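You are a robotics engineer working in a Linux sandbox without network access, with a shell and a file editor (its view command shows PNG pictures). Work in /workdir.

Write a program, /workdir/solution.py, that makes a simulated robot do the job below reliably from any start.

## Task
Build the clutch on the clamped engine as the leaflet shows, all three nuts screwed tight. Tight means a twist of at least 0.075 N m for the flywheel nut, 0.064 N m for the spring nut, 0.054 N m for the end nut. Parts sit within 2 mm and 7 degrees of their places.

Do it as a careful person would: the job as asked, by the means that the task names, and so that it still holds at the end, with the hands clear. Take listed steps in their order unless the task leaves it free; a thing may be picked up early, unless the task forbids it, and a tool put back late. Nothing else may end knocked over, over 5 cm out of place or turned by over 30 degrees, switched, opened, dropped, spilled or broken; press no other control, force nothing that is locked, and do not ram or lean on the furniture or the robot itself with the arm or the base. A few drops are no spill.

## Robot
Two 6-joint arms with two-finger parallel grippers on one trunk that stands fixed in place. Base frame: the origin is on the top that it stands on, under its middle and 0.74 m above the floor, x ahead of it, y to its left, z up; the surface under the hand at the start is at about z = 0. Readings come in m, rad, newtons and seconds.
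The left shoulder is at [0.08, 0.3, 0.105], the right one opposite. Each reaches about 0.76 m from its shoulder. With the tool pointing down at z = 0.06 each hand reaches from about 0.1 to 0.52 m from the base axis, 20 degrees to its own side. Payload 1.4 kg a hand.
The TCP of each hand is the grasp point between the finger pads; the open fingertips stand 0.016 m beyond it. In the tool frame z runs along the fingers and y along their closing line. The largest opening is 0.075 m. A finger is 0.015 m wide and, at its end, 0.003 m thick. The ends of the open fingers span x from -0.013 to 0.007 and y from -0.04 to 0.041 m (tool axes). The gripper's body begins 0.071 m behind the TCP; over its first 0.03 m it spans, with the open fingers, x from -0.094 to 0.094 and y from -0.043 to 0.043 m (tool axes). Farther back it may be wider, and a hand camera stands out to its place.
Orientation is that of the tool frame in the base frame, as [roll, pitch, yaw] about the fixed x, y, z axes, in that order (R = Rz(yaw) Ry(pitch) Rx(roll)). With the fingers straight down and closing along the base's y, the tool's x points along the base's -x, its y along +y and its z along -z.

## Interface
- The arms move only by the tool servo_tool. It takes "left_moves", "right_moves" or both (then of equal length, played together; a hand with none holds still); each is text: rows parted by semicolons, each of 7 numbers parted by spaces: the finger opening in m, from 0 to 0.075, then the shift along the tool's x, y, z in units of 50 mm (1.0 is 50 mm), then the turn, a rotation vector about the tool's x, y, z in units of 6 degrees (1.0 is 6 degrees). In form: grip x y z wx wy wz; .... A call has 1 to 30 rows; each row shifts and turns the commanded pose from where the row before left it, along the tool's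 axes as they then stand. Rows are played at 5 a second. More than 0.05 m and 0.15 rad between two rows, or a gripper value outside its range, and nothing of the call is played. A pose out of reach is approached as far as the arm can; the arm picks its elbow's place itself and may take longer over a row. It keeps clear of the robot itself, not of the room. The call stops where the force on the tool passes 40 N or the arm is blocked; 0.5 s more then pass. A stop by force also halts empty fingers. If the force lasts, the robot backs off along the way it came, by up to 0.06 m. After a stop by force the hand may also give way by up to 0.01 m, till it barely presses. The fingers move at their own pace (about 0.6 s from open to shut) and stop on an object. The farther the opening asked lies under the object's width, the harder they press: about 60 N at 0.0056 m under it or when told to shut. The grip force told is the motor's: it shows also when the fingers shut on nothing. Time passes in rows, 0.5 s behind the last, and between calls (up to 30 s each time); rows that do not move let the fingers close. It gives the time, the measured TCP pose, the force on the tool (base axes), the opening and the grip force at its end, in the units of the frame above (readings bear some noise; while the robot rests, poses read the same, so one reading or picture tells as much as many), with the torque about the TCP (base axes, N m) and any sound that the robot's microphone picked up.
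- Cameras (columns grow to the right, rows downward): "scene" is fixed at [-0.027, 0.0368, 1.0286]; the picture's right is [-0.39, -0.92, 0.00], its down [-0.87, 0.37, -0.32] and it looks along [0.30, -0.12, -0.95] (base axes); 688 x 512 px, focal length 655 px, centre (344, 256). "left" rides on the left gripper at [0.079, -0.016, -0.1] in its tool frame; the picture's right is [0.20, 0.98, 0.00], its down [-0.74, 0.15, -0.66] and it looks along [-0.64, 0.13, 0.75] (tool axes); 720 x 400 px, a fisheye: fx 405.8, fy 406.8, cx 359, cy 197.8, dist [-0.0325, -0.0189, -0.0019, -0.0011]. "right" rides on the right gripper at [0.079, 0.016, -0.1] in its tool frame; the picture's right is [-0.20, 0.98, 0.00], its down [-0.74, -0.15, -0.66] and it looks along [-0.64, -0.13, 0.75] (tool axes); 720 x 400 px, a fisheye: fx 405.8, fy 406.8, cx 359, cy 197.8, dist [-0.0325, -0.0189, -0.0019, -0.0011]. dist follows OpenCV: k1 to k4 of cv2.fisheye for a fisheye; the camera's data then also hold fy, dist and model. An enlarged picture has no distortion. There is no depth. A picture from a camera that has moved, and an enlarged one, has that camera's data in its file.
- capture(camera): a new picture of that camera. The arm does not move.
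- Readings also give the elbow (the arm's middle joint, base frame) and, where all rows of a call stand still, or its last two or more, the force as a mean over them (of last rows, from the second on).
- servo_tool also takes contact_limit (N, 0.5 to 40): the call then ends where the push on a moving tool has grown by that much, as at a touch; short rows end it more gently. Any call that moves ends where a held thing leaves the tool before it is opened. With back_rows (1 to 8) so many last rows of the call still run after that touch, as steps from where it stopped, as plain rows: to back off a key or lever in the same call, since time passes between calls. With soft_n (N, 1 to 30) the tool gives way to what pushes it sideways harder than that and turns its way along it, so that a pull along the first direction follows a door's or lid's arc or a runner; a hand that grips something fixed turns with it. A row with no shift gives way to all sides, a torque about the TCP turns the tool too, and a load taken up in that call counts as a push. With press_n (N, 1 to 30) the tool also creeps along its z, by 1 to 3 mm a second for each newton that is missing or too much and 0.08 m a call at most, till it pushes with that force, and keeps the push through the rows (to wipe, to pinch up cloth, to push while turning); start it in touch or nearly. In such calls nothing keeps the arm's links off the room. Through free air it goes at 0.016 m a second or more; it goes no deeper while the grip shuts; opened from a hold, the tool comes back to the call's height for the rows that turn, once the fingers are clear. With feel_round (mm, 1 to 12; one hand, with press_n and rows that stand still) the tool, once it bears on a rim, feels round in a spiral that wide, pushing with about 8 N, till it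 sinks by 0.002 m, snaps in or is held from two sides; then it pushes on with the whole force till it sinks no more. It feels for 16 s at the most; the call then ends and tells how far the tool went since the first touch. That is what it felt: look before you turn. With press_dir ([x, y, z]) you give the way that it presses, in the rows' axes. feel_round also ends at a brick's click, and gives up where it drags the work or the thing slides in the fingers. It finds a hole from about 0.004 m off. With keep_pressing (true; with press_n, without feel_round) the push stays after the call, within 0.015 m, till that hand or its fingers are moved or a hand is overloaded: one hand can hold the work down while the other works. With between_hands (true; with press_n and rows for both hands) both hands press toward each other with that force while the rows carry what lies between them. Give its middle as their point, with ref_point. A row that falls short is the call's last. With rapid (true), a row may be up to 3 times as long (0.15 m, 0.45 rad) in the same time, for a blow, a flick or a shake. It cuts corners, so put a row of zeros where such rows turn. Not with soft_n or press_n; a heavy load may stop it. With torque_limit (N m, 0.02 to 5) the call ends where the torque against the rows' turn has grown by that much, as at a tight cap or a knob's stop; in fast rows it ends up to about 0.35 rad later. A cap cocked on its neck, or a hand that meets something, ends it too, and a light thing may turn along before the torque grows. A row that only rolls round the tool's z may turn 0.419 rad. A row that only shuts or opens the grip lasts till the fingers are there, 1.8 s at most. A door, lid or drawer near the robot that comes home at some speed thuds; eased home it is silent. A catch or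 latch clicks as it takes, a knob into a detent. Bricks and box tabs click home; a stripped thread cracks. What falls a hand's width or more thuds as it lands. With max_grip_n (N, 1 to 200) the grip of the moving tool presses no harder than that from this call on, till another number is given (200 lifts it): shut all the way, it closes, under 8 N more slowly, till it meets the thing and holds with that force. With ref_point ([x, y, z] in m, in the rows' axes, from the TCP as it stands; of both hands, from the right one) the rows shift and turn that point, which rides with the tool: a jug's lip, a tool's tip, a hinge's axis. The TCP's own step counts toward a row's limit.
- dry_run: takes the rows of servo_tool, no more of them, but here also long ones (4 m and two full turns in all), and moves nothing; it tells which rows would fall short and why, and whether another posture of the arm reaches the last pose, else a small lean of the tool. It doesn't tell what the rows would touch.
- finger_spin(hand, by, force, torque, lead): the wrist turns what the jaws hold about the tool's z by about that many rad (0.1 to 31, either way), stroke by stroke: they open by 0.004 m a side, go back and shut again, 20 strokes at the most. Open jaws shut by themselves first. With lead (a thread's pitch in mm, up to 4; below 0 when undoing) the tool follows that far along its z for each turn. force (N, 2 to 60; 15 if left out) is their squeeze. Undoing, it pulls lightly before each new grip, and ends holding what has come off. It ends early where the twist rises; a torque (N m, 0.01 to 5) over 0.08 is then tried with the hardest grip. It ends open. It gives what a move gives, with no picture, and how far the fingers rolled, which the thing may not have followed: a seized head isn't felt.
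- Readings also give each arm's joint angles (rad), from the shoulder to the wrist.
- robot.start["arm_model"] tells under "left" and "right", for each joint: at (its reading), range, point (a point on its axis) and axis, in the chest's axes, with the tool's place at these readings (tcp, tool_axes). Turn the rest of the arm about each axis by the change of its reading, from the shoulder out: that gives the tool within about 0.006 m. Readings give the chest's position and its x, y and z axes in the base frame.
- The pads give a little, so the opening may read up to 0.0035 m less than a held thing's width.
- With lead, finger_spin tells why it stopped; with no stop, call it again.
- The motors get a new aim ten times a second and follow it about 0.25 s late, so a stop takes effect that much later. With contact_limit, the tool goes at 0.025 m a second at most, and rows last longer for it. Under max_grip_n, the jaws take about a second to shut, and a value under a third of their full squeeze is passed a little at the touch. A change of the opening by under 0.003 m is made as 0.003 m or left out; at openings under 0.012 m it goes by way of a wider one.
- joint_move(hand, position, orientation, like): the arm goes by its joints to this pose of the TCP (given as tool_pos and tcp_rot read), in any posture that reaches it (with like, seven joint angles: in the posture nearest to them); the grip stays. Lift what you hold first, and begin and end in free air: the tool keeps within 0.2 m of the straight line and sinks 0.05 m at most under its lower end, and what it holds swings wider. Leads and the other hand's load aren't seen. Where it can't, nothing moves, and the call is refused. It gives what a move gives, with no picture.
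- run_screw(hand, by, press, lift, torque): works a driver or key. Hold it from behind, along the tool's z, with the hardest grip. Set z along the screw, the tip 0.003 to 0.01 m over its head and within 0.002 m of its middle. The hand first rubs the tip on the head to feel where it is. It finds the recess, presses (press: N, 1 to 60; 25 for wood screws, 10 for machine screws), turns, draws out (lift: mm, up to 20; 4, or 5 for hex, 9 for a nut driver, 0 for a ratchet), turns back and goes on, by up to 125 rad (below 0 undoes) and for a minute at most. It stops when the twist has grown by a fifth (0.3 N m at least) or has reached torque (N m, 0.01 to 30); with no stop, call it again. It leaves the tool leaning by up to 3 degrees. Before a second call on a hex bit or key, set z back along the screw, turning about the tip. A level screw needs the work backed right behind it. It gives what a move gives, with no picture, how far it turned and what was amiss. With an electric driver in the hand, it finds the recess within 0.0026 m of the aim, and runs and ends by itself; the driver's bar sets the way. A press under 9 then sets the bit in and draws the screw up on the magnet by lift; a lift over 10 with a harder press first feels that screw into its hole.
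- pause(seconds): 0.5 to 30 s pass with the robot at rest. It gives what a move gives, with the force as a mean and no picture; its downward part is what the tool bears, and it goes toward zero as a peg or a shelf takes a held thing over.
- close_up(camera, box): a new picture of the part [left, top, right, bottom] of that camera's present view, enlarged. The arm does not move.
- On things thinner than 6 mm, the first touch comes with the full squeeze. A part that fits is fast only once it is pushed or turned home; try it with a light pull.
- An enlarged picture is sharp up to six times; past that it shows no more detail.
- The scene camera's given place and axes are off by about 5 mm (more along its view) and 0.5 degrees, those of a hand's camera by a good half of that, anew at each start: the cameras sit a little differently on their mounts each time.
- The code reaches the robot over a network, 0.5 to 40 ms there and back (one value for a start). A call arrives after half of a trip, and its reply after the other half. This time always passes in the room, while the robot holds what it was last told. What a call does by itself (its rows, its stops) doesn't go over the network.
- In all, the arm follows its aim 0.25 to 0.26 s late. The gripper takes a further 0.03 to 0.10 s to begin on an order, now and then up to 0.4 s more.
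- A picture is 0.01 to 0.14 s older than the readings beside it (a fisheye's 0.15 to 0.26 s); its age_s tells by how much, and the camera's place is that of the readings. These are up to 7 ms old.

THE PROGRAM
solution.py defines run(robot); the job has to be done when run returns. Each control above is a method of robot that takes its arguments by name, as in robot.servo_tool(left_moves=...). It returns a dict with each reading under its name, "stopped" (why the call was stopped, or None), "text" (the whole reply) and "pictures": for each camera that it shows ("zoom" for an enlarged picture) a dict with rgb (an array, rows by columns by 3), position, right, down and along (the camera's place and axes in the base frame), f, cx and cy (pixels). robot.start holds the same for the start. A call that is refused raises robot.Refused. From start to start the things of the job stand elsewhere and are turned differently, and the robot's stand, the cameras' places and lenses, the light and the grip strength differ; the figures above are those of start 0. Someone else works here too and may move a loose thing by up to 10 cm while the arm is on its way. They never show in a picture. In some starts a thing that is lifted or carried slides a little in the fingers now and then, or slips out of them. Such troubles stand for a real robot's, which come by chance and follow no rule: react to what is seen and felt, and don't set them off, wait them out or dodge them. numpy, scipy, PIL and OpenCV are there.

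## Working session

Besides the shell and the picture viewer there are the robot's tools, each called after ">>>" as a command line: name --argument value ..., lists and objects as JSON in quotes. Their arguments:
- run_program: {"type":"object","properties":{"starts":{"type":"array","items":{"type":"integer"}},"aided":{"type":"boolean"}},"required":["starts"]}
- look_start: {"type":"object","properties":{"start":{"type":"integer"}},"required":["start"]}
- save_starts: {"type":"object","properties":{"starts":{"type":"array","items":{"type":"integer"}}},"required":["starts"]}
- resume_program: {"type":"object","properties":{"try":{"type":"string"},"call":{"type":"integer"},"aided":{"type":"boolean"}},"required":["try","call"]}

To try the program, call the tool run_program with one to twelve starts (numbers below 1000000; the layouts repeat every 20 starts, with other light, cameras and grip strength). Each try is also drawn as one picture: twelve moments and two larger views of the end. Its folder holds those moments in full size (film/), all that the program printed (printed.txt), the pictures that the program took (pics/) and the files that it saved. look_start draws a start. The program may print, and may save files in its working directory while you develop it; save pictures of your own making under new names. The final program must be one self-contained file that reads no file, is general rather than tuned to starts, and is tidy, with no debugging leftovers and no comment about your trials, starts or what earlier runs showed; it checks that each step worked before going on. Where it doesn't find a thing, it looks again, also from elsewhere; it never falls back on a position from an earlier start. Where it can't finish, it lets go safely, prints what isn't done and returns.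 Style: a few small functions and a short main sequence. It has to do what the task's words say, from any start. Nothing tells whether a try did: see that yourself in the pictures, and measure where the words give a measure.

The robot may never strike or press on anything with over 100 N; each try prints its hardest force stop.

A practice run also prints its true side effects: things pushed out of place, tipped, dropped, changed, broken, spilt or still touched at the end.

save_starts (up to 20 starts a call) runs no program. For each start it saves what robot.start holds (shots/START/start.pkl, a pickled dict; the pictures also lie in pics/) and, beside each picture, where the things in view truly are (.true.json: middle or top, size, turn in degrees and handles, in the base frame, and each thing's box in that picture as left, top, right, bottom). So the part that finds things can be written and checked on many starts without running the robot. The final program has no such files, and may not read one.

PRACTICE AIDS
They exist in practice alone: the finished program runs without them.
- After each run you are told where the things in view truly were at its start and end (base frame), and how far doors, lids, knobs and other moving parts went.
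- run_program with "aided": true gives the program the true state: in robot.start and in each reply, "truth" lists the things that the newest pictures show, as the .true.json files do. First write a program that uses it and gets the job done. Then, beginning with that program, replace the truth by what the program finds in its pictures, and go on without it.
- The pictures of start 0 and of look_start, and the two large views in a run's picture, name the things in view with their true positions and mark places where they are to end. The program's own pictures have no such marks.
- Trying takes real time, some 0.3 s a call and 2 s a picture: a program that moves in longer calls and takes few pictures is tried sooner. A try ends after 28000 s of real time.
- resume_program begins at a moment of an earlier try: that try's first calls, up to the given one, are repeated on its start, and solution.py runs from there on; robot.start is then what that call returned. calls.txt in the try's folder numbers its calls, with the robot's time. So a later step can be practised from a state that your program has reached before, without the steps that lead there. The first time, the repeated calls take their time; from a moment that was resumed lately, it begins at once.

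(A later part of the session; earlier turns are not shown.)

```bash
cd /workdir; cat src/job.py
```

```text
# ---------------------------------------------------------------- planning grips

Grip = namedtuple('Grip', 'cost hand opening way')
OVER_TIP = (TIP + 7) * MM
LEANS = -35 * DEG, 47 * DEG


def hand_at(point, yaw, lean, deep=0.0):
    """A hand pose with the fingertips `deep` beyond a point."""
    return leaning_hand(point, yaw, lean) @ pose([-2 * MM * np.clip(lean / 0.3, -1, 1), 0, deep - FINGERTIP])


def lowest_fingertip(hand):
    return apply(hand, [[7 * MM, 0, FINGERTIP], [-6 * MM, 0, FINGERTIP]])[:, 2].min()


def rest_height(part):
    """Where a part's foot comes to rest when it is put on the shaft."""
    return part.seat + THREAD * (part in TIGHT)


def strain(arm, poses, obstacles, opening, slack, gap):
    """A cost for going through hand poses, infinite if one leaves less slack in the joints or less gap than given."""
    postures = [arm.posture(poses[0])]
    while len(postures) < len(poses) and arm.chain.slack(postures[-1]) >= slack:
        postures.append(arm.posture(poses[len(postures)], postures[-1]))
    least = min(arm.chain.slack(q) for q in postures)
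    if least < slack:
        return np.inf
    room = arm.gaps(postures, obstacles, opening).min()
    cramped = np.interp(room - gap, [0, 1.5 * MM, 4.5 * MM], [2.3, 0.3, 0], left=np.inf)
    return cramped + 0.2 * abs(postures[0][5]) + 4 * max(0.25 - least, 0)


def best_seat(bench, part, hand, slack):
    """The cost and the part's yaw of the best way down the shaft for a hand pose in the part's frame."""
    yaws = np.arange(0, 2 * np.pi - 0.01, part.period if part in KEYS else 15 * DEG)
    yaws += heading(bench.built[KEYS[part]]) if part in KEYS else bench.outward(np.zeros(3)) - heading(hand @ pose(R=DOWN))
    obstacles = bench.obstacles(part)
    return min((strain(bench.arm, [upright(EZ * z, yaw) @ hand for z in (OVER_TIP, rest_height(part) + 3 * MM)],
                       obstacles, part.girth + 12 * MM, slack, -2 * MM), yaw) for yaw in yaws)


def ways_to_grip(part, T):
    """Yield a cost, a hand pose in the part's frame and the width there, for a part at pose T."""
    if T[2, 2] > 0.7:
        for lean in np.array([0, 10, 20, 30, 40, -15, -30]) * DEG:
            for yaw in np.arange(0, 360, 15) * DEG:
                for higher in (0, 2 * MM) if part.height > 6 * MM else (0,):
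                    across_pins = 0.5 * np.cos(yaw) ** 2 * (KEYS.get(part) is FLYWHEEL)
                    yield 2 * abs(lean) + 150 * higher + across_pins, hand_at(EZ * (part.tips + higher), yaw, lean), part.girth
    else:
        along = np.arctan2(T[1, 2], T[0, 2])
        for lean in np.array([0, 10, -10, 20, -20, 28, -28, -33, 36, 40, 44]) * DEG:
            for yaw in (along, along + np.pi):
                yield 3 + abs(lean), inverse(T) @ hand_at(part.middle(T), yaw + np.pi / 2, lean, 2 * MM), part.height
                for share in (0.56, 0.75, 0.35):
                    for aside in np.array([0, 12, -12, 22, -22, 30, -30]) * DEG:
                        hand = hand_at(apply(T, EZ * share * part.height), yaw, lean, (2.5 - 2 * abs(aside)) * MM)
                        yield abs(lean) + 4 * abs(aside) + 6 * abs(share - 0.56), upright(0, aside) @ inverse(T) @ hand, 2 * part.radius


def approach(bench, part, T, hand, width, obstacles):
    """The best way to bring the open fingers round a part, as a grip; its cost is infinite if there is none."""
    arm, H, best = bench.arm, T @ hand, Grip(np.inf, hand, 0, EZ)
    on_peg = T[2, 3] > 13 * MM and T[2, 2] > 0.99
    ways = [EZ * max(0.035, 0.055 - T[2, 3]), EZ * 0.025] + [-0.04 * H[:3, 2]] * (not on_peg)
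    for rank, way in enumerate([EZ * (OVER_TIP - T[2, 3])] if T[2, 3] > NOSE * MM else ways):
        sight = np.linspace(part.middle(T), (pose(way) @ H @ arm.mount)[:3, 3], 20)[2:]
        hidden = 3 * (clearance(ENGINE_BODY, sight, 0) < 4 * MM)
        for spare in np.array([16, 10, 6]) * MM:
            cost = strain(arm, [pose(way * s) @ H for s in (0, 0.3, 0.65, 1)], obstacles, width + spare, 0.06, 0)
            if cost < np.inf:
                best = min(best, Grip(cost + hidden + 0.3 * rank + 60 * (16 * MM - spare), hand, width + spare, way), key=lambda g: g.cost)
            if best.cost < 0.6:
                return best
    return best


def best_grip(bench, part, T, after):
    """The cheapest grip on a part at pose T, or None; `after` gives the cost of going on from a hand pose on it."""
    arm, obstacles, best = bench.arm, bench.obstacles(part), Grip(np.inf, None, 0, EZ)
    for cost, hand, width in sorted(ways_to_grip(part, T), key=lambda way: way[0]):
        cost += sum(2 for H in bench.failed_grips if np.linalg.norm(untwist(inverse(H) @ T @ hand) * [20, 20, 20, 1, 1, 1]) < 0.4)
        if cost < best.cost and arm.chain.slack(arm.posture(T @ hand)) > 0.06 and (cost := cost + after(hand)) < best.cost:
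            grip = approach(bench, part, T, hand, width, obstacles)
            if cost + grip.cost < best.cost and arm.may_go(pose(grip.way) @ T @ hand, T @ hand, grip.opening):
                best = grip._replace(cost=cost + grip.cost)
    return best if best.cost < np.inf else None


def direct_grip(bench, part, T):
    """A grip with which a part can go straight on the shaft, or None."""
    known = {}

    def after(hand):
        key = tuple(np.round(hand[2] if part not in KEYS else hand.ravel(), 4))
        if key not in known:
            known[key] = best_seat(bench, part, hand, 0.1)[0]
        return known[key]

    return best_grip(bench, part, T, after) if T[2, 2] > 0.7 else None


def upright_lean(hand):
    """The lean with which a hand with this pose on a part holds the part upright."""
    return np.pi / 2 if abs(hand[2, 1]) > 0.5 else np.arctan2(-hand[2, 0], -hand[2, 2])


def tilt_left(hand):
    """How far a part stays tilted when a hand with this pose on it leans as far as it can."""
    return abs(upright_lean(hand) - np.clip(upright_lean(hand), *LEANS))


def standing_grip(bench, part, T):
    """A grip with which a part can be stood on the mat, or None."""
    return best_grip(bench, part, T, lambda hand: 8 * tilt_left(hand) if tilt_left(hand) < 20 * DEG else np.inf)


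def free_spots(bench):
    """Points of the mat with room round them, the handiest first."""
    points = GROUND[::7, ::7][bench.bare[::7, ::7] & bench.in_work_area(GROUND[::7, ::7])]
    room = clearance([thing for thing in bench.obstacles() if thing[2][0] < 1], points[:, None] + 4 * MM * EZ, 0)
    radius = np.linalg.norm((points - apply(bench.arm.base, bench.arm.chain.points[0]))[:, :2], axis=1)
    spots = []
    for i in np.argsort(0.15 * np.abs(radius - 0.3) - np.minimum(room, 0.07)):
        if room[i] > 0.03 and all(np.linalg.norm(points[i] - spot) > 0.04 for spot in spots):
            spots.append(points[i])
    return spots[:8]


def best_lay(bench, part):
    """A pose on the mat for the part in hand from which the job can go on, standing if the grip allows."""
    arm, hand = bench.arm, inverse(bench.arm.held)
    stands = tilt_left(hand) < 24 * DEG
    lean = np.clip(upright_lean(hand) if stands else wrap(upright_lean(hand) - np.pi / 2, np.pi), *LEANS)
    lay = part.resting((leaning_hand(0, 0, lean) @ arm.held)[:3, :3])
    lay[2, 3] += max(0, -lowest_fingertip(lay @ hand))
    obstacles, best = bench.obstacles(), (np.inf, None)
    for spot in free_spots(bench):
        for T in (upright(spot, yaw) @ lay for yaw in np.arange(0, 360, 15) * DEG):
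            poses, opening = [pose(EZ * z) @ T @ hand for z in (0.03, 0)], arm.width + 16 * MM
            cost = strain(arm, poses, obstacles, opening, 0.08, 0)
            if cost < best[0] and arm.may_go(*poses, opening):
                grip = direct_grip(bench, part, upright(spot, heading(T))) if stands else standing_grip(bench, part, T)
                best = min(best, (cost + (grip.cost if grip else 20), T), key=lambda found: found[0])
        if best[0] < 5:
            break
    if best[1] is None:
        raise Trouble(f'there is no room to set the {part.name} down')
    return best[1]


# ---------------------------------------------------------------- taking and setting down

def travel(bench, T):
    bench.arm.correction = np.eye(4)
    bench.arm.travel(T, bench.obstacles() + [slab(30)])


def plan_grip(bench, part):
    T = bench.loose[part]
    grip = direct_grip(bench, part, T) or standing_grip(bench, part, T) or best_grip(bench, part, T, lambda hand: 0)
    if grip is None:
        bench.misses[part].append(part.middle(bench.loose.pop(part)))
        raise Trouble(f'there is no way to grip the {part.name}')
    note(part.name, 'grip', round(grip.cost, 2), 'lean', round(angle_between((T @ grip.hand)[:3, 2], -EZ) / DEG), 'open', grip.opening, grip.way)  #dbg
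    bench.last_grip = T @ grip.hand
    return grip


def look_in_hand(bench, threaded=False):
    """Measure how the part sits between the fingers; once it is threaded, the things under it make its turn hard to see."""
    arm, part = bench.arm, bench.arm.part
    guess, doubt = arm.pose @ arm.held, np.r_[[1.5 * MM] * 3, 0.04, 0.04, 0.015 if threaded else 0.1]
    view = arm.look(apply(guess, [[0, 0, 0], EZ * part.height]), part.radius + 7 * MM)

    def fit(guesses, reach, doubt):
        T, quality = match(view, part, guesses, reach, bench.covers(part), doubt)
        return T, quality - 0.15 * max(abs(part.middle(inverse(arm.pose) @ T)[1]) / MM - 1.3, 0)

    T, quality = fit([guess], 3 * MM, doubt)
    if quality < 0.72:
        tipped = [arm.pose @ pose(EZ * 0.012, turn(EY * tip * DEG)) @ pose(-EZ * 0.012) @ arm.held for tip in range(-40, 41, 10)]
        T, quality = max((T, quality + 0.05), fit(tipped, 8 * MM, 3 * doubt), key=lambda found: found[1])
    note('  held', round(quality, 2), untwist(inverse(guess) @ T) / U6, 'y', round(part.middle(inverse(arm.pose) @ T)[1] / MM, 2), arm.width, versus(part, T)); keep(view, 'held', name=part.name, fit=T, quality=quality, hand=arm.pose)  #dbg
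    if quality < 0.55:
        raise Trouble(f'the {part.name} is not seen in the fingers')
    if part is SPRING:  # the fingers hide its sides, so the picture does not tell its distance
        ray = unit(part.middle(T) - view.pose[:3, 3])
        T = pose(ray * (ray @ (part.middle(guess) - part.middle(T)))) @ T
    held, middle = inverse(arm.pose) @ T, part.middle(inverse(arm.pose) @ T)
    square = turn_onto(held[:3, 2], held[:3, 2] * [1, 0, 1]) if abs(held[1, 2]) < 0.15 else np.eye(3)
    arm.held = pose(middle, square) @ pose(-middle) @ held


def close_on(arm, part, T):
    """Shut the fingers on a part at pose T."""
    arm.grip(0, max_grip_n=15 if part is SPRING else 50 if part in KEYS else 25)
    arm.grip(0)
    arm.part, arm.held = part, inverse(arm.pose) @ T


def come_over(bench, part):
    """Take the open hand over a loose part and look at it; returns the grip, fitted to what is seen."""
    for _ in range(4):
        planned, grip = bench.loose[part], plan_grip(bench, part)
        bench.arm.grip(grip.opening)
        travel(bench, pose(grip.way) @ planned @ grip.hand)
        if np.hypot(*planned[:2, 3]) < 0.09:
            bench.fix()
        T = inspect(bench, part, 9 * MM)
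        change = untwist(inverse(planned) @ T)
        if np.linalg.norm(change[:3]) < 7 * MM and np.linalg.norm(change[3:5]) < 6 * DEG and abs(change[5]) < 8 * DEG:
            break
    shifted = pose(part.middle(T) - part.middle(planned)) @ planned
    return grip._replace(hand=inverse(T) @ shifted @ grip.hand) if T[2, 2] < 0.7 else grip


def pick(bench, part):
    """Take a loose part, looking at it again on the way down and once it is lifted."""
    arm, grip, T = bench.arm, come_over(bench, part), bench.loose[part]
    near = pose(unit(grip.way) * np.clip(part.height - part.tips, 8 * MM, 12 * MM)) @ T @ grip.hand
    arm.glide(pose(grip.way) @ T @ grip.hand)
    if arm.glide(near, step=6 * MM, contact_limit=18):
        raise Trouble(f'something is in the way to the {part.name}')
    arm.nudge(near)
    H = pose(part.middle(inspect(bench, part, 3 * MM)) - part.middle(T)) @ T @ grip.hand
    arm.glide(H, step=4 * MM)
    arm.settle(H, 0.8 * MM)
    note('  at', untwist(inverse(H) @ arm.pose) / U6, arm.force)  #dbg
    if np.linalg.norm((arm.pose - H)[:3, 3] * [1, 1, 0.7]) > 3.5 * MM:
        arm.glide(pose(grip.way) @ arm.pose, step=6 * MM)
        raise Trouble(f'the fingers do not get round the {part.name}')
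    close_on(arm, part, bench.loose.pop(part))
    arm.glide(pose(grip.way) @ arm.pose, step=6 * MM)
    look_in_hand(bench)


def open_up(arm, opening):
    arm.part, arm.command = None, arm.reading
    arm.grip(opening)


def set_down(bench):
    """Set the part in hand on a free spot of the mat."""
    arm, part = bench.arm, bench.arm.part
    T = best_lay(bench, part)
    note('lay', part.middle(T) / MM, 'tilt', round(angle_between(T[:3, 2], EZ) / DEG))  #dbg
    H = T @ inverse(arm.held)
    travel(bench, pose(EZ * 0.03) @ H)
    arm.glide(pose(EZ * 4 * MM) @ H, step=6 * MM, contact_limit=10)
    arm.nudge(pose(EZ * 3 * MM) @ H)
    arm.glide(pose(-EZ * 4 * MM) @ H, step=2 * MM, rest=2)
    note('  down', untwist(inverse(T) @ arm.pose @ arm.held) / U6, arm.force)  #dbg
    open_up(arm, arm.width + 16 * MM)
    arm.glide(pose(EZ * 0.03) @ arm.pose, step=6 * MM)
    bench.loose[part] = upright([*T[:2, 3], 0], heading(T)) if T[2, 2] > 0.7 else T
    inspect(bench, part, 12 * MM)


# ---------------------------------------------------------------- building on the shaft

def line_up(bench, S, tolerance):
    """Bring the part in hand to pose S on the shaft's axis, by pictures of it and of the engine."""
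    arm = bench.arm
    arm.glide(S @ inverse(arm.held), step=4 * MM)
    arm.nudge(S @ inverse(arm.held))
    look_in_hand(bench, S[2, 3] < TIP * MM)
    for k in range(5):
        bench.fix(learn=k == 0)
        off = untwist(inverse(S) @ arm.pose @ arm.held)
        note('  off', off / U6, versus(arm.part, arm.pose @ arm.held))  #dbg
        if np.hypot(*off[:2]) < tolerance and np.abs(off[3:]).max() < 1.5 * DEG:
            return
        arm.settle(S @ inverse(arm.held), 0.5 * MM, 2)


def press_down(arm, S, z):
    """Lower the part in hand along the axis of S to the height z, wiggling it if it catches; returns whether it got there."""
    def aim(height, side=(0, 0), yaw=0.0):
        return upright([*S[:2, 3] + side, height], heading(S) + yaw) @ inverse(arm.held)

    def height():
        return (arm.pose @ arm.held)[2, 3]

    for size in (0, 1.8 * MM, 3.5 * MM):
        if size:
            poses = [aim(height() - 5 * MM, size * np.sin(a / 6) * np.array([np.cos(a), np.sin(a)]), 45 * size * np.sin(0.67 * a))
                     for a in np.arange(24) * np.pi / 4]
            arm.play([arm.chain.forward(arm.posture(T, arm.q)) for T in poses])
        arm.glide(aim(z - 2 * MM), step=3 * MM, contact_limit=10)
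        note('  pressed', size / MM, round(z / MM, 1), round(height() / MM, 1), arm.force, versus(arm.part, arm.pose @ arm.held), 'at', (turn(-EZ * heading(arm.base) - EZ * arm.q[0] * arm.chain.axes[0, 2]) @ (arm.pose @ arm.held)[:3, 3])[:2] / MM)  #dbg
        if height() < z + 2.5 * MM:
            return True
    return False


def lowest_reach(bench):
    """How low the foot of the part in hand can go before the fingertips land on what is built."""
    part = bench.arm.part
    tops = [other.seat + top * MM for other in bench.built for radius, top in other.body if radius * MM > part.girth / 2 + 0.5 * MM]
    return max(tops, default=NOSE * MM * (part is COLLET)) - lowest_fingertip(inverse(bench.arm.held))


def still_level(bench):
    """Whether the part in hand has not been tipped in the fingers."""
    before = bench.arm.held
    look_in_hand(bench, True)
    return angle_between(before[:3, 2], bench.arm.held[:3, 2]) < 4.5 * DEG


def start_thread(arm):
    """Turn the nut in hand a little onto its thread; returns whether it then holds against a light pull."""
    foot = arm.pose @ arm.held
    turned = upright(0, -30 * DEG) @ arm.pose
    arm.glide(pose(-4 * MM * EZ) @ turned)
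    arm.glide(pose(7 * MM * EZ) @ turned, step=3 * MM)
    rise = (arm.pose @ arm.held - foot)[2, 3]
    note('  pull', round(rise / MM, 1), arm.force, truth_of(arm.part))  #dbg
    if rise < 2 * MM:
        arm.glide(turned, step=3 * MM)
    return rise < 2 * MM


def pass_edge(bench, yaw, side, edge, end, tolerance):
    """Take the part in hand past an edge on the shaft and on toward the height `end`; returns whether it passed."""
    arm = bench.arm
    S = upright(side * unit(arm.pose[:3, 0] * [1, 1, 0]) + EZ * (edge + 3.5 * MM), yaw)
    line_up(bench, S, tolerance)
    end = max(end, lowest_reach(bench))
    passed = press_down(arm, S, max(edge - 6 * MM, end))
    if passed and end < edge - 6 * MM:
        press_down(arm, upright(0, yaw), end)
    return passed


def take_down(bench, yaw, side):
    """Lower the part in hand from over the shaft's tip to its place, aiming to one side; returns whether it got there."""
    arm, part = bench.arm, bench.arm.part
    edges = [TIP * MM, *part.meets]
    for edge, following in zip(edges, part.meets):
        pass_edge(bench, yaw, 0, edge, following + 3.5 * MM, 0.9 * MM)
        if (arm.pose @ arm.held)[2, 3] > following + 7.5 * MM:
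            return False
    if not pass_edge(bench, yaw, side, edges[-1], rest_height(part), 0.55 * MM):
        return False
    return start_thread(arm) if part is END_NUT else part not in KEYS or still_level(bench)


def put_on_shaft(bench):
    """Thread the part in hand on the shaft and let it go in its place; returns whether that worked with this grip."""
    arm, part = bench.arm, bench.arm.part
    for side in np.array([0, 0, 1, -1, 2, -2]) * (0.4 * MM if part in KEYS else MM):
        hand = inverse(arm.held)
        cost, yaw = best_seat(bench, part, hand, 0.03)
        if cost == np.inf or tilt_left(hand) or abs(hand[2, 1]) > 0.1:
            break
        travel(bench, upright(EZ * OVER_TIP, yaw) @ hand)
        try:
            if take_down(bench, yaw, side):
                open_up(arm, arm.width + 12 * MM)
                return True
            back_off(bench)
        finally:
            if arm.part is None:
                bench.built[part] = upright(EZ * rest_height(part), yaw)
        look_in_hand(bench)
        if part in KEYS and not measure_key(bench, KEYS[part]):
            break
    return False


def measure_key(bench, key):
    """Find how the flywheel or the bell is turned, as whatever rubs on them turns them; returns whether that is seen."""
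    top = PLATE if key is FLYWHEEL and PLATE in bench.built else key
    bench.fix()
    view = bench.arm.look([EZ * key.seat, EZ * (key.seat + key.height)], key.radius + 4 * MM)
    covers = [cover for cover in bench.covers(key)[1:] if cover[0] is not top.outline]
    T, quality = match(view, top, [upright(EZ * top.seat, heading(bench.built[key]))], 2 * MM, covers, DOUBTS['threaded'])
    yaw, seen = heading(T), quality > 0.55 and np.linalg.norm(T[:3, 3] - EZ * top.seat) < 4 * MM
    score = 0  #dbg
    if seen and key is FLYWHEEL:
        foot, yaws = T @ upright(EZ * (key.seat - top.seat), -yaw), np.arange(0, 180, 2) * DEG
        fits = best_shifts(view, pins_shape(top is PLATE), [foot @ upright(0, a) for a in yaws], 0.3 * MM, covers, 0.15 * MM)
        scores = sum(np.roll([score for score, _ in fits], k) for k in (-1, 0, 1)) / 3
        yaw, seen = yaws[scores.argmax()], scores.max() > 0.3
        score = scores.max()  #dbg
    note('  key', key.name, seen, round(quality, 2), round(score, 2), T[:3, 3] / MM, 'change', round(wrap(yaw - heading(bench.built[key]), key.period) / DEG), versus(key, upright(EZ * key.seat, yaw))); keep(view, 'key', name=key.name, fit=T @ upright(EZ * (key.seat - top.seat), yaw - heading(T)), quality=quality)  #dbg
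    if seen:
        bench.built[key] = upright(EZ * key.seat, yaw)
    return seen


def fit_on_shaft(bench, part, view, top, slant):
    """The pose and quality of the best fit of a part on the shaft up to the height `top`, level or at a slant."""
    tilts = [turn(slant * turn(EZ * side * np.pi / 4)[0]) for side in range(8 if slant else 1)]
    guesses = [pose(EZ * z, R) @ upright(0, heading(bench.built[part])) for z in np.arange(part.seat, top, 2.5 * MM) for R in tilts]
    doubt = DOUBTS['threaded'] + slant * np.r_[3 * MM, 3 * MM, 0, 0.4, 0.4, 0]
    T, quality = match(view, part, guesses, 2 * MM, bench.covers(part)[1:], doubt)
    eye, ray = view.pose[:3, 3], part.middle(T) - view.pose[:3, 3]
    middle = eye - ray * (eye[:2] @ ray[:2]) / (ray[:2] @ ray[:2])
    note('  on shaft', part.name, slant, round(quality, 2), round(colour_of(bench, view, part, T), 2), untwist(T) / U6, 'z', round((middle[2] - part.height / 2) / MM, 1), versus(part, upright(EZ * (middle[2] - part.height / 2), heading(T)))); keep(view, 'seat', name=part.name, fit=T, quality=quality)  #dbg
    if slant:
        return T, (quality - 0.08) * (np.hypot(*part.middle(T)[:2]) < 4.5 * MM and colour_of(bench, view, part, T) > 0.15)
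    foot = middle[2] - part.height / 2
    return upright(EZ * foot, heading(T)), quality * (np.hypot(*middle[:2]) < 2.5 * MM and foot > part.seat - 5 * MM)


def measure_on_shaft(bench, part, may_slant=False):
    """Find how high a part sits on the shaft and how it is turned; returns whether it is seen there."""
    bench.fix(learn=True)
    for top in (max(bench.built[part][2, 3], part.seat) + 10 * MM, TIP * MM + 3 * MM):
        view = bench.arm.look([EZ * part.seat, EZ * (top + part.height)], part.radius + 4 * MM)
        T, quality = fit_on_shaft(bench, part, view, top, 0)
        if may_slant and quality < 0.78:
            T, quality = max((T, quality), fit_on_shaft(bench, part, view, top, 16 * DEG), key=lambda fit: fit[1])
        if quality > 0.52:
            bench.built[part] = T
            return True
    return False


def sweep(arm, start, end, **options):
    """Turn the hand round the shaft; start and end give the fingertips' height, the yaw and the lean."""
    q, path = arm.q, []
    for z, yaw, lean in np.linspace(start, end, int(np.abs(np.subtract(end, start)) @ [15, 8, 8]) + 2)[1:]:
        q = arm.posture(hand_at(EZ * z, yaw, lean), q)
        path.append(arm.chain.forward(q))
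    return arm.play(path, **options)


def round_shaft(bench):
    """The fingertips' height, the yaw and the lean of the hand at the shaft."""
    H, out = bench.arm.pose, bench.outward(np.zeros(3))
    return apply(H, EZ * FINGERTIP)[2], out + wrap(heading(H @ pose(R=DOWN)) - out), np.arcsin(-H[2, 0])


def widest_stroke(bench, z):
    """How far the hand can turn to either side round the shaft with its fingertips at the height z, and its lean for that."""
    arm, out = bench.arm, bench.outward(np.zeros(3))
    for span, lean in ((1.7, 0), (1.7, 0.1), (1.35, 0.2), (1.0, 0.25), (0.7, 0.35)):
        if all(arm.chain.slack(arm.posture(hand_at(EZ * z, out + yaw, lean))) > 0.03 for yaw in (-span, 0, span)):
            break
    return span, lean


def face_shaft(bench, z, side=0.0):
    """Turn the open hand round the shaft until its camera looks from the shoulder's side, or that far beside it."""
    sweep(bench.arm, round_shaft(bench), (z, bench.outward(np.zeros(3)) + side, max(widest_stroke(bench, z)[1], 0.1)))


def stroke(bench, part, z, force, limit):
    """Grip a nut with the fingertips at the height z and turn it clockwise.

    Returns how far it may have sunk, and whether the twist grew to the limit.
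    """
    arm, out, (span, lean) = bench.arm, bench.outward(np.zeros(3)), widest_stroke(bench, z)
    start, sunk = (z, out + span, lean), PITCH * span / np.pi
    sweep(arm, round_shaft(bench), start)
    arm.settle(hand_at(EZ * z, out + span, lean), 1 * MM, 3)
    at = apply(arm.pose, EZ * FINGERTIP) / MM  #dbg
    arm.grip(0, max_grip_n=force)
    arm.grip(0)
    squeeze = arm.reply['right_finger_force']  #dbg
    stop = sweep(arm, start, (z - sunk, out - span, lean), torque_limit=limit)
    held = abs(arm.width - part.girth) < 3.5 * MM
    note('  stroke', span, lean, round(force), round(limit, 3), stop and stop[11:17], arm.width, squeeze, 'yaw', round((round_shaft(bench)[1] - out) / DEG), at, apply(arm.pose, EZ * FINGERTIP) / MM, round(z / MM, 1), truth_of(part))  #dbg
    open_up(arm, part.girth + 13 * MM)
    return sunk * held, held and 'torque' in (stop or '')


def tighten(bench, part):
    """Screw a nut down, stroke by stroke, until the twist has twice grown well over what is asked."""
    z, limit, stops, idle = bench.built[part][2, 3], 1.5 * TIGHT[part], 0, 0
    while stops < 2 and idle < 10:
        force = 1.5 * limit / (FRICTION * part.girth) * min(1.15 ** idle, 1.6)
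        sunk, stopped = stroke(bench, part, z + part.tips + 1 * MM, force, limit)
        z, stops = max(z - sunk, part.seat), (stops + 1) * stopped
        idle += (z == part.seat or not sunk) and not stopped
    face_shaft(bench, z + part.tips + 1 * MM)
    if not measure_on_shaft(bench, part) or bench.built[part][2, 3] > part.seat + 2.2 * MM or stops < 2:
        raise Trouble(f'the {part.name} is not tight yet')


def leave_shaft(bench):
    """Open the fingers wide and rise over the shaft's tip."""
    arm = bench.arm
    arm.grip(0.055)
    z, yaw, lean = round_shaft(bench)
    H = pose(EZ * max(OVER_TIP + 3 * MM - z, 0)) @ arm.pose
    if arm.chain.slack(arm.posture(H, arm.q)) > 0:
        arm.glide(H, step=10 * MM)
    else:
        sweep(arm, (z, yaw, lean), (OVER_TIP + 3 * MM, bench.outward(np.zeros(3)), 0.3))


def seen_on_shaft(bench, part):
    """Look for a part on the shaft, if need be from other sides too."""
    for side in (0, 0.7, -0.7):
        z, _, lean = round_shaft(bench)
        if side or lean < -0.1:
            face_shaft(bench, z, side)
        if measure_on_shaft(bench, part, True):
            return True
    return False


def secure(bench, part):
    """See that a part has come to its place on the shaft, and screw it tight if it is a nut."""
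    bench.arm.grip(part.girth + 20 * MM)
    if not seen_on_shaft(bench, part):
        del bench.built[part]
        raise Trouble(f'the {part.name} is not on the shaft')
    if bench.built[part][2, 3] > rest_height(part) + 2.5 * MM or angle_between(bench.built[part][:3, 2], EZ) > 7 * DEG:
        bench.loose[part] = bench.built.pop(part)
        raise Trouble(f'the {part.name} has not come down to its place')
    if part in TIGHT:
        bench.arm.correction = np.eye(4)
        tighten(bench, part)
    if part in (FLYWHEEL_NUT, PLATE):
        measure_key(bench, FLYWHEEL)


def back_off(bench):
    """If the hand is round the shaft, take it, and what it holds, up over the tip."""
    arm = bench.arm
    if np.hypot(*apply(arm.pose, EZ * FINGERTIP)[:2]) > 20 * MM:
        return
    if arm.part:
        arm.glide(pose(EZ * max(OVER_TIP - (arm.pose @ arm.held)[2, 3], 0)) @ arm.pose, step=6 * MM)
    else:
        leave_shaft(bench)


def advance(bench, part):
    """Take the next step with a part; returns whether it is done."""
    arm = bench.arm
    if arm.part:
        set_down(bench)
        if part in KEYS:
            travel(bench, hand_at(EZ * OVER_TIP, bench.outward(np.zeros(3)), 0.3))
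            measure_key(bench, KEYS[part])
    if part not in bench.built:
        if part not in bench.loose:
            locate(bench, part)
        pick(bench, part)
        if not put_on_shaft(bench):
            return False
    secure(bench, part)
    return True


def install(bench, part):
    """Get one part to its place, starting over from wherever a mishap leaves it."""
    for _ in range(20):
        try:
            back_off(bench)
            if advance(bench, part):
                return
        except (Trouble, bench.arm.robot.Refused) as trouble:
            note('TROUBLE', trouble, truth_of(part))  #dbg
            print(f'Trying again: {trouble}.')
            bench.failed_grips.append(bench.last_grip)
    raise Trouble(f'the {part.name} could not be fitted')


def withdraw(bench):
    """Set down whatever is still in the fingers and take the hand well clear of the work."""
    arm = bench.arm
    place = apply(arm.base, [0.25, -0.3, 0.195])
    for _ in range(4):
        try:
            back_off(bench)
            if arm.part:
                set_down(bench)
            travel(bench, leaning_hand(place, bench.outward(place), 15 * DEG))
            return
        except (Trouble, arm.robot.Refused) as trouble:
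            print(f'Trying again: {trouble}.')
    print('Not done: taking the hand away.')
```

```bash
cd /workdir; cat src/head.py src/geo.py src/arm.py src/main.py; cat exp/dbg.py; cat exp/w1.py
```

```text
"""Build the clutch on the clamped engine with the right arm and its camera.

The engine is the measuring standard: pictures of it correct the arm's readings. Each part is found by its
edges and colour, picked up (stood up first if it lies), lined up over the shaft, lowered to its place and
checked there in a picture. The nuts are turned by the fingers until the twist is well over what is asked.
"""
from collections import namedtuple
from functools import cached_property, lru_cache
from itertools import combinations

import cv2
import numpy as np
from scipy.spatial.transform import Rotation

MM = 1e-3
DEG = np.pi / 180
EX, EY, EZ = np.eye(3)


# ---------------------------------------------------------------- rigid motions

def turn(vector):
    return cv2.Rodrigues(np.asarray(vector, float))[0]


def turn_vector(R):
    return Rotation.from_matrix(R).as_rotvec()


def pose(position=(0, 0, 0), R=None):
    T = np.eye(4)
    T[:3, 3] = position
    if R is not None:
        T[:3, :3] = R
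    return T


def inverse(T):
    return np.linalg.inv(T)


def apply(T, points):
    return np.asarray(points, float) @ T[:3, :3].T + T[:3, 3]


def twist(v):
    """The small motion with shift v[:3] and rotation vector v[3:]."""
    return pose(v[:3], turn(v[3:]))


def untwist(T):
    return np.r_[T[:3, 3], turn_vector(T[:3, :3])]


def cross(a, b):
    return a[..., [1, 2, 0]] * b[..., [2, 0, 1]] - a[..., [2, 0, 1]] * b[..., [1, 2, 0]]


def unit(v):
    v = np.asarray(v, float)
    return v / np.maximum(np.linalg.norm(v, axis=-1, keepdims=True), 1e-12)


def orthonormal(M):
    U, _, V = np.linalg.svd(np.asarray(M, float))
    return U @ V


def turn_onto(a, b):
    """The shortest rotation that takes direction a to direction b."""
    axis = np.cross(a, b)
    return turn(unit(axis) * np.arctan2(np.linalg.norm(axis), np.dot(a, b)))


def wrap(angle, period=2 * np.pi):
    return (angle + period / 2) % period - period / 2


def heading(T):
    return np.arctan2(T[1, 0], T[0, 0])


def angle_between(a, b):
    return np.arctan2(np.linalg.norm(np.cross(a, b)), np.dot(a, b))


def upright(position, yaw=0.0):
    return pose(position, turn(EZ * yaw))


def turn_level(T, point):
    """The motion about an upright axis that moves the point sideways as T does."""
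    R = turn(EZ * heading(T))
    return pose((apply(T, point) - R @ point) * [1, 1, 0], R)


# ---------------------------------------------------------------- moving and looking

class Trouble(Exception):
    """A step did not work."""


class Arm:
    """An arm whose poses are given in the room: it learns how its readings differ from the truth."""

    # joint offsets, joint give per N m, shift and turn of the foot, shift and turn of the tool
    USUAL = np.r_[np.zeros(6), 7e-4, 5e-4, 8e-3, 8e-3, 0, 0, 2 * MM, -0.35 * DEG, -0.6 * DEG, np.zeros(7)]
    SPREAD = np.r_[np.array([0.7, 0.7, 1, 3, 1.5, 2.5]) * DEG, 7e-4, 1e-3, 3e-3, 6e-3, 30 * MM, 30 * MM, 4 * MM,
                   0.35 * DEG, 0.35 * DEG, 4 * DEG, [1.5 * MM] * 3, [0.3 * DEG] * 3]

    def __init__(self, robot, side):
        self.robot, self.side = robot, side
        self.chain = Chain(robot.start['arm_model'][side], np.array(robot.start['chest position']))
        self.errors, self.covariance = self.USUAL.copy(), np.diag(self.SPREAD ** 2)
        self.stand, self.correction = np.eye(4), np.eye(4)
        self.take(robot.start)
        self.lens = View(robot.start['pictures'][side])
        self.mount = inverse(self.reading) @ self.lens.pose
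        self.command, self.opening = self.reading, 0.075
        self.part, self.held = None, np.eye(4)

    def take(self, reply):
        angles = Rotation.from_euler('xyz', reply[self.side + '_tcp_rot'])
        self.reading = pose(reply[self.side + '_tool_pos'], angles.as_matrix())
        joints = np.array(reply[self.side + '_joint angles'])[JOINTS]
        solved = self.chain.solve(self.reading, joints)
        self.q = joints if solved is None else solved
        self.width = reply[self.side + '_grip_width']
        self.force = np.array(reply.get(self.side + '_mean force', reply[self.side + '_wrist_force']))
        self.reply = reply
        return reply

    def _parts(self, q, errors):
        give = np.r_[0, errors[6:10], 0] * self.chain.loads(q)
        return self.stand @ twist(errors[10:16]), errors[:6] + give, twist(errors[16:])

    def modelled(self, q, errors=None):
        foot, bend, tool = self._parts(q, self.errors if errors is None else errors)
        return foot @ self.chain.forward(q + bend) @ tool

    @property
    def base(self):
        """The robot's base frame in the room."""
        foot = self._parts(self.q, self.errors)[0]
        return pose(self.modelled(self.chain.rest)[:3, 3] - apply(foot, self.chain.tool[:3, 3])) @ foot

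    @property
    def pose(self):
        return self.correction @ self.modelled(self.q)

    def posture(self, T, seed=None):
        """The joint readings at which the hand truly has pose T, or None."""
        foot, _, tool = self._parts(self.q, self.errors)
        q = self.chain.solve(inverse(self.correction @ foot) @ T @ inverse(tool), seed)
        return None if q is None else q - self._parts(q, self.errors)[1]

    def _slopes(self):
        back = inverse(self.modelled(self.q))
        return np.array([untwist(back @ self.modelled(self.q, self.errors + s)) / s.sum() for s in np.diag(self.SPREAD * 1e-3)]).T

    def learn(self, seen):
        """Update the error model with a hand pose that was measured against the engine."""
        J, noise = self._slopes(), np.diag(np.r_[[0.8 * MM] * 3, [0.25 * DEG] * 3] ** 2)
        gain = self.covariance @ J.T @ np.linalg.inv(J @ self.covariance @ J.T + noise)
        self.errors = self.errors + gain @ untwist(inverse(self.modelled(self.q)) @ seen)
        self.covariance = self.covariance - gain @ J @ self.covariance

    def doubt(self):
        """Standard errors of the hand's pose, in its own axes."""
        J = self._slopes()
        return np.sqrt(np.diag(J @ self.covariance @ J.T) + np.r_[[1.2 * MM] * 3, [0.35 * DEG] * 3] ** 2)

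    def rows(self, commands, opening):
        """The argument that takes the commanded pose through these poses."""
        steps = [untwist(inverse(A) @ B) / np.r_[[0.05] * 3, [6 * DEG] * 3] for A, B in zip([self.command, *commands], commands)]
        return {self.side + '_moves': '; '.join(' '.join(f'{x:.6f}' for x in (opening, *step)) for step in steps)}

    def may_go(self, above, T, opening):
        """Whether the robot, which keeps off its own shoulder, would take the hand from `above` to T with room to spare."""
        inward = (apply(self.base, self.chain.points[0]) - T[:3, 3]) * [1, 1, 0]
        if np.linalg.norm(inward) > 0.25:
            return True
        first, last = (self.posture(pose(5 * MM * unit(inward)) @ H) for H in (above, T))
        if first is None or last is None:
            return False
        commands = self.chain.forward(np.r_[np.linspace(self.q, first, 12), [last]])
        text = self.robot.dry_run(**self.rows(commands, opening))['text']
        return '12 (row' not in text and '13 (row' not in text

    def play(self, commands, **options):
        """Send commanded poses as rows; returns why the arm stopped, or None."""
        for first in range(0, len(commands), 30):
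            reply = self.take(self.robot.servo_tool(**self.rows(commands[first:first + 30], self.opening), **options))
            self.command = commands[:first + 30][-1]
            if self.part and self.width < 3 * MM:
                lost, self.part, self.command = self.part, None, self.reading
                raise Trouble(f'the {lost.name} is no longer in the fingers')
            if reply['stopped'] or 'out of reach' in reply['text']:
                note('  STOP', reply['stopped'], said(reply))  #dbg
                self.command = self.reading
                return reply['stopped'] or 'out of reach'
        return None

    def nudge(self, T):
        """Move the hand a little, to pose T, with a fading wiggle that frees the joints of their friction."""
        goal = self.posture(T, self.q)
        if self.chain.slack(goal) < -0.02:
            raise Trouble('a pose is out of reach')
        if np.abs(goal - self.q).max() > 0.04:
            self.shift(self.chain.forward(goal), step=4 * MM)
        wiggle = np.array([1, 1, -1, 1.5, 1.5, 1.5]) * 0.005
        self.play([self.chain.forward(goal + wiggle * (-0.7) ** k) for k in range(4)] + [self.chain.forward(goal)])
        self.command = self.reading

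    def shift(self, command, step=15 * MM, swing=0.1, rest=0, **options):
        """Move the commanded pose along a straight line."""
        change = untwist(inverse(self.command) @ command)
        n = int(max(np.linalg.norm(change[:3]) / step, np.linalg.norm(change[3:]) / swing)) + 1
        return self.play([self.command @ twist(change * (i + 1) / n) for i in range(n)] + [command] * rest, **options)

    def glide(self, T, **options):
        """Move the hand along a straight line to pose T in the room."""
        q = self.posture(T, self.q)
        if self.chain.slack(q) < -0.02:
            raise Trouble('a pose is out of reach')
        return self.shift(self.chain.forward(q), **options)

    def settle(self, T, tolerance=0.6 * MM, tries=4):
        """Nudge the hand until it rests at pose T."""
        for _ in range(tries):
            self.nudge(T)
            error = self.pose[:3, 3] - T[:3, 3]
            if np.linalg.norm(error * [1, 1, 0.6]) < tolerance:
                break

    def grip(self, opening, **options):
        self.opening = float(np.clip(opening, 0, 0.075))
        self.play([self.command] * 3, **options)

    def gaps(self, postures, obstacles, opening=None):
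        """The arm's clearance from the obstacles and from itself in each posture; as it is, or empty at an opening."""
        postures = np.atleast_2d(postures)
        foot, bend, _ = self._parts(postures[len(postures) // 2], self.errors)
        hand = hand_balls(max(self.opening, self.width) if opening is None else opening)
        if self.part and opening is None:
            hand = np.r_[hand, self.part.balls(self.held)]
        centres, radii = self.chain.balls(postures + bend, hand)
        places = self.chain.joints(postures + bend)[0]
        own = places[:, 1, None] + (places[:, 2] - places[:, 1])[:, None] * np.linspace(0, 0.8, 8)[:, None]
        own = np.concatenate([own, places[:, :1], places[:, :1] - 0.03 * EZ], 1)
        apart = np.linalg.norm(centres[:, 5:, None] - own[:, None], axis=-1).min(2) - radii[5:] - 0.042
        return np.minimum(clearance(obstacles, apply(self.correction @ foot, centres), radii), apart.min(1))

    def route(self, goal, obstacles, margin):
        """Postures that lead clear of everything from here to the goal, or None."""
        start = self.q
        low, high = self.chain.limits.T + [[0.04, 0.04, 0.35, 0.04, 0.04, 0.04], [-0.04] * 6]
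        ends = self.chain.forward(np.array([start, goal]))[:, :3, 3]
        end_gaps = self.gaps([start, goal], obstacles) - 1 * MM

        def clear(*stops):
            path = np.concatenate([np.linspace(a, b, int(np.abs(b - a).sum() / 0.04) + 2) for a, b in zip(stops, stops[1:])])
            away = np.linalg.norm(self.chain.forward(path)[:, None, :3, 3] - ends, axis=-1)
            need = np.minimum(margin, (end_gaps + 0.15 * np.maximum(away - 0.03, 0)).min(1))
            return all(np.all(self.gaps(path[k::4], obstacles) >= need[k::4]) for k in (0, 2, 1, 3) if k < len(path))

        def raised(q, height):
            top = self.chain.solve(pose(EZ * min(height, 0.03)) @ self.chain.forward(q), q)
            top = q if self.chain.slack(top) < 0.02 else top
            return [top, np.clip(top + np.array([0, -1, -3, 1.5, 0, 0]) * max(height - 0.03, 0), low, high)]

        def shortened(stops):
            for i in range(len(stops)):
                for j in range(len(stops) - 1, i + 1, -1):
                    if clear(stops[i], stops[j]):
                        del stops[i + 1:j]
                        break
            return stops

        if clear(start, goal):
            return [start, goal]
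        trees = [[[q]] for q in (start, goal)]
        chance = np.random.default_rng(0)
        for trial in range(600):
            mine, other = trees[trial % 2], trees[1 - trial % 2]
            if trial < 8:
                branch = mine[0] + raised(mine[0][0], (0.03, 0.07, 0.12, 0.17)[trial // 2])
            else:
                aim = np.clip(chance.normal(start + chance.random() * (goal - start) + [0, -0.2, -0.4, 0, 0, 0], 0.5), low, high)
                near = min(mine, key=lambda way: np.abs(way[-1] - aim).sum())
                branch = near + [near[-1] + (aim - near[-1]) * chance.choice([0.15, 0.4, 1])]
            if not clear(*branch[0 if trial < 8 else -2:]):
                continue
            mine.append(branch)
            for way in sorted(other, key=lambda way: np.abs(way[-1] - branch[-1]).sum())[:3]:
                if clear(branch[-1], way[-1]):
                    return shortened((branch + way[::-1])[::-1 if trial % 2 else 1])
        return None

    def travel(self, T, obstacles, margin=15 * MM):
        """Take the hand to pose T round the obstacles."""
        for _ in range(3):
            goal = self.posture(T)
            stops = self.route(goal, obstacles, margin) if self.chain.slack(goal) >= 0 else None
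            if stops is None:
                raise Trouble('there is no free way to a pose')
            stops[0] = self.chain.solve(self.command, self.q)
            path = [q for a, b in zip(stops, stops[1:]) if np.abs(b - a).max() > 1e-4
                    for q in np.linspace(a, b, int(np.abs(b - a) @ [1.5, 1.3, 1.3, 1, 1, 0.9] / 0.125) + 2)[1:]]
            if self.play(list(self.chain.forward(np.array(path + [goal])))) is None:
                self.command = self.command @ twist(0.3 * untwist(inverse(self.command) @ self.reading))
                return
        raise Trouble('the arm was stopped on its way')

    def picture(self, box=None):
        """A picture by the hand's camera, or an enlarged part of it."""
        if box is None:
            view = View(self.robot.capture(camera=self.side)['pictures'][self.side])
        else:
            view = View(self.robot.close_up(camera=self.side, box=[int(x) for x in box])['pictures']['zoom'])
        view.pose = self.pose @ self.mount
        view.covers = [(Fingers(self.width), self.pose)]
        return view

    def look(self, points, margin):
        """An enlarged picture of the points and a margin round them."""
        self.lens.pose = self.pose @ self.mount
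        points = np.atleast_2d(points)
        pixels = self.lens.project(points)
        half = np.clip(np.ptp(pixels, axis=0).max() / 2 + margin * self.lens.scale(points.mean(0)), 60, self.lens.size[1] / 2)
        middle = np.clip((pixels.min(0) + pixels.max(0)) / 2, half, self.lens.size - half)
        return self.picture(np.r_[middle - half, middle + half])

    def find_mount(self):
        """Measure where the camera sits on the hand by the outlines of the open fingers."""
        view = self.look(apply(self.pose, [[0, 0.045, 0.02], [0, -0.045, 0.02], [0, 0.05, -0.04], [0, -0.05, -0.04]]), 0.01)
        view.pose, view.covers = self.mount, []
        doubt = np.r_[2.5 * MM, 2.5 * MM, 4 * MM, [0.25 * DEG] * 3]
        U, _ = fit_pose(view, finger_shape(self.width), np.eye(4), doubt, 7 * MM, pivot=self.mount)
        U, quality = fit_pose(view, finger_shape(self.width), U, doubt, pivot=inverse(U) @ self.mount)
        note('mount', quality, untwist(inverse(self.mount) @ U @ self.mount) / U6)  #dbg
        if quality > 0.7:
            self.mount = inverse(U) @ self.mount
        return quality > 0.7


def run(robot):
    arm = Arm(robot, 'right')
    arm.take(robot.pause(seconds=0.5))
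    arm.command = arm.reading
    bench, to_do = Bench(arm), list(PARTS)
    try:
        bench.find_engine()
        bench.circle_engine()
        bench.list_lookouts()
        while to_do:
            install(bench, to_do[0])
            to_do.pop(0)
        print('The clutch is built and its three nuts are tight.')
    except (Trouble, robot.Refused) as trouble:
        print(f'Stopped: {trouble}. Not done: {", ".join(part.name for part in to_do)}.')
    withdraw(bench)
import pickle, time
np.set_printoptions(precision=2,suppress=True,linewidth=200)
LOG=[None]; NP=[0]; U6=np.r_[[MM]*3,[DEG]*3]; ROBOT=[None]; T0=time.time()
def note(*a):
    if LOG[0] is None: LOG[0]=open('log.txt','w')
    r=ROBOT[0]; print(f'[{r.n} {r.t:.0f}]' if r else '',*[round(float(x),3) if isinstance(x,float) else x for x in a],file=LOG[0],flush=True)
def pack(v):
    d=dict(jpg=cv2.imencode('.jpg',v.rgb[:,:,::-1],[1,97,cv2.IMWRITE_JPEG_SAMPLING_FACTOR,cv2.IMWRITE_JPEG_SAMPLING_FACTOR_444])[1],position=v.pose[:3,3],right=v.pose[:3,0],down=v.pose[:3,1],along=v.pose[:3,2],f=v.focal[0],fy=v.focal[1],cx=v.centre[0],cy=v.centre[1],covers=[((c.half-0.4)*2*MM,T) for c,T in v.covers])
    if v.dist is not None: d.update(dist=v.dist,model='fisheye')
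    return d
def unpack(d):
    v=View(dict(d,rgb=cv2.imdecode(d['jpg'],1)[:,:,::-1].copy())); v.covers=[(Fingers(w),T) for w,T in d['covers']]; v.meta=d; return v
TEST=None
def said(reply): return ' | '.join(l for l in reply['text'].split('\n') if not l.startswith(('left_','right_','t:','chest','truth')))[:400]
def keep(v,what,**meta):
    meta.update(truth=ROBOT[0].truth.get(meta.get('name')),origin=ORIGIN[0],call=ROBOT[0].n)
    NP[0]+=1; pickle.dump(dict(pack(v),what=what,**meta),open(f'pic{NP[0]:03d}.pkl','wb')); return v
class Count:
    def __init__(s,r,n=0): s._r=r; s.n=n; s.t=0; s.start=r.start; s.Refused=r.Refused; s.truth={}; s.see(r.start); ROBOT[0]=s
    def see(s,rep):
        s.t=rep.get('t',s.t)
        for x in rep.get('truth',[]) or []: s.truth[x['name']]=x
    def __getattr__(s,k):
        f=getattr(s._r,k)
        def g(**kw):
            s.n+=1; rep=f(**kw); s.see(rep); return rep
        return g
ORIGIN=[None]
def set_origin(arm):
    e=apply(inverse(arm.base),np.zeros(3)); ORIGIN[0]=np.array([.335+.05*round((e[0]-.335)/.05),-.130+.05*round((e[1]+.130)/.05),0])
def truth_of(part):
    t=ROBOT[0].truth.get(part.name) if ROBOT[0] else None
    return '' if t is None else f"<z{t['foot_top_z'][0]*1000:.0f} y{t['yaw']:.0f} t{t['tilt']}>"
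def versus(part,T):
    t=ROBOT[0].truth.get(part.name) if ROBOT[0] else None
    if t is None or ORIGIN[0] is None: return ''
    e=(part.middle(T)+ORIGIN[0]-t['centre'])/MM
    return f"<err {e[0]:.1f} {e[1]:.1f} {e[2]:.1f} yaw {wrap(heading(T)-t['yaw']*DEG,part.period)/DEG if part.period else 0:.0f} z{t['foot_top_z'][0]*1000:.0f} t{t['tilt']}>"
def save_state(b,tag):
    r=ROBOT[0]; nm=lambda d:{p.name:v for p,v in d.items()}
    A={k:v for k,v in b.arm.__dict__.items() if k not in('robot','chain','lens','part')}
    B={k:v for k,v in b.__dict__.items() if k not in('arm','views','loose','built','misses')}
    pickle.dump((A,b.arm.part and b.arm.part.name,B,nm(b.loose),nm(b.built),nm(b.misses),r.n,r.truth,NP[0],r.start,ORIGIN[0]),open(f'state_{tag}.pkl','wb')); note('STATE',tag,'call',r.n,'real',round(time.time()-T0),'cpu',round(time.process_time()))
def load_state(robot,path):
    A,held,B,loose,built,misses,n,tr,NP[0],first,ORIGIN[0]=pickle.load(open(path,'rb')); N={p.name:p for p in PARTS}; un=lambda d:{N[k]:v for k,v in d.items()}
    r=Count(robot,n); r.start=first; r.truth={**tr,**r.truth}; arm=Arm(r,'right'); arm.__dict__.update(A); arm.part=N.get(held)
    b=Bench(arm); b.__dict__.update(B); b.loose,b.built,b.misses=un(loose),un(built),un(misses); return b
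def go(b,first,last=11):
    import traceback
    try:
        for i,part in list(enumerate(PARTS))[first:last]:
            install(b,part); save_state(b,f'{i+1:02d}')
        withdraw(b); note('DONE')
    except Exception: note(traceback.format_exc()); print(traceback.format_exc()[-300:])
def run(robot):
    b=load_state(robot,'/workdir/runs/037_start90/state_04.pkl'); arm=b.arm; part=SHOE
    pick(b,part); hand=inverse(arm.held); cost,yaw=best_seat(b,part,hand,0.03)
    travel(b,upright(EZ*OVER_TIP,yaw)@hand)
    pass_edge(b,yaw,0,TIP*MM,115.5*MM,0.9*MM); pass_edge(b,yaw,0,112*MM,105.5*MM,0.9*MM)
    rng=np.random.default_rng(1); z=97*MM
    height=lambda:(arm.pose@arm.held)[2,3]
    for trial in range(50):
        yaw=yaw+wrap(ROBOT[0].truth[FLYWHEEL.name]['yaw']*DEG-yaw,np.pi)
        if trial%2==0: a=rng.uniform(-1.3,2.3); off=0.7*MM*np.array([np.cos(a),np.sin(a),0]); dy=rng.choice([-1,1])*5*DEG
        S=upright(off+EZ*105.5*MM,yaw+dy); line_up(b,S,0.7*MM)
        aim=lambda h,side=(0,0),y=0:upright([*S[:2,3]+side,h],heading(S)+y)@inverse(arm.held)
        arm.glide(aim(z-2*MM),step=3*MM,contact_limit=10); h0=height(); method='AC'[trial%2]; res=[]; t0=ROBOT[0].t
        if h0>z+2.5*MM:
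            if method=='A':
                for size in (1.8*MM,3.5*MM):
                    poses = [aim(height() - 5 * MM, size * np.sin(a / 6) * np.array([np.cos(a), np.sin(a)]), 45 * size * np.sin(0.67 * a)) for a in np.arange(24) * np.pi / 4]
                    arm.play([arm.chain.forward(arm.posture(T, arm.q)) for T in poses]); arm.glide(aim(z-2*MM),step=3*MM,contact_limit=10); res.append(height())
                    if height()<z+2.5*MM: break
            if method=='B':
                arm.command=arm.reading
                arm.play([arm.command]*3,press_n=6,feel_round=4,press_dir=[float(x) for x in -arm.pose[2,:3]]); note('   feel',said(arm.reply)); arm.command=arm.reading
                arm.glide(aim(z-2*MM),step=3*MM,contact_limit=10); res.append(height())
            if method=='C':
                for size in (1.2*MM,2.4*MM):
                    h=height()
                    poses = [aim(h+(2*MM if k%2==0 else -4*MM), size * np.sin(0.05+k/30*3) * np.array([np.cos(k*0.6), np.sin(k*0.6)]), 55 * size * np.sin(0.41 * k)) for k in range(30)]
                    arm.play([arm.chain.forward(arm.posture(T, arm.q)) for T in poses]); arm.glide(aim(z-2*MM),step=3*MM,contact_limit=10); res.append(height())
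                    if height()<z+2.5*MM: break
        note('RESULT',method,off/MM,dy/DEG,round(h0/MM,1),np.array(res)/MM,round(ROBOT[0].t-t0),truth_of(part),truth_of(FLYWHEEL))
        arm.glide(aim(107*MM),step=4*MM)
```

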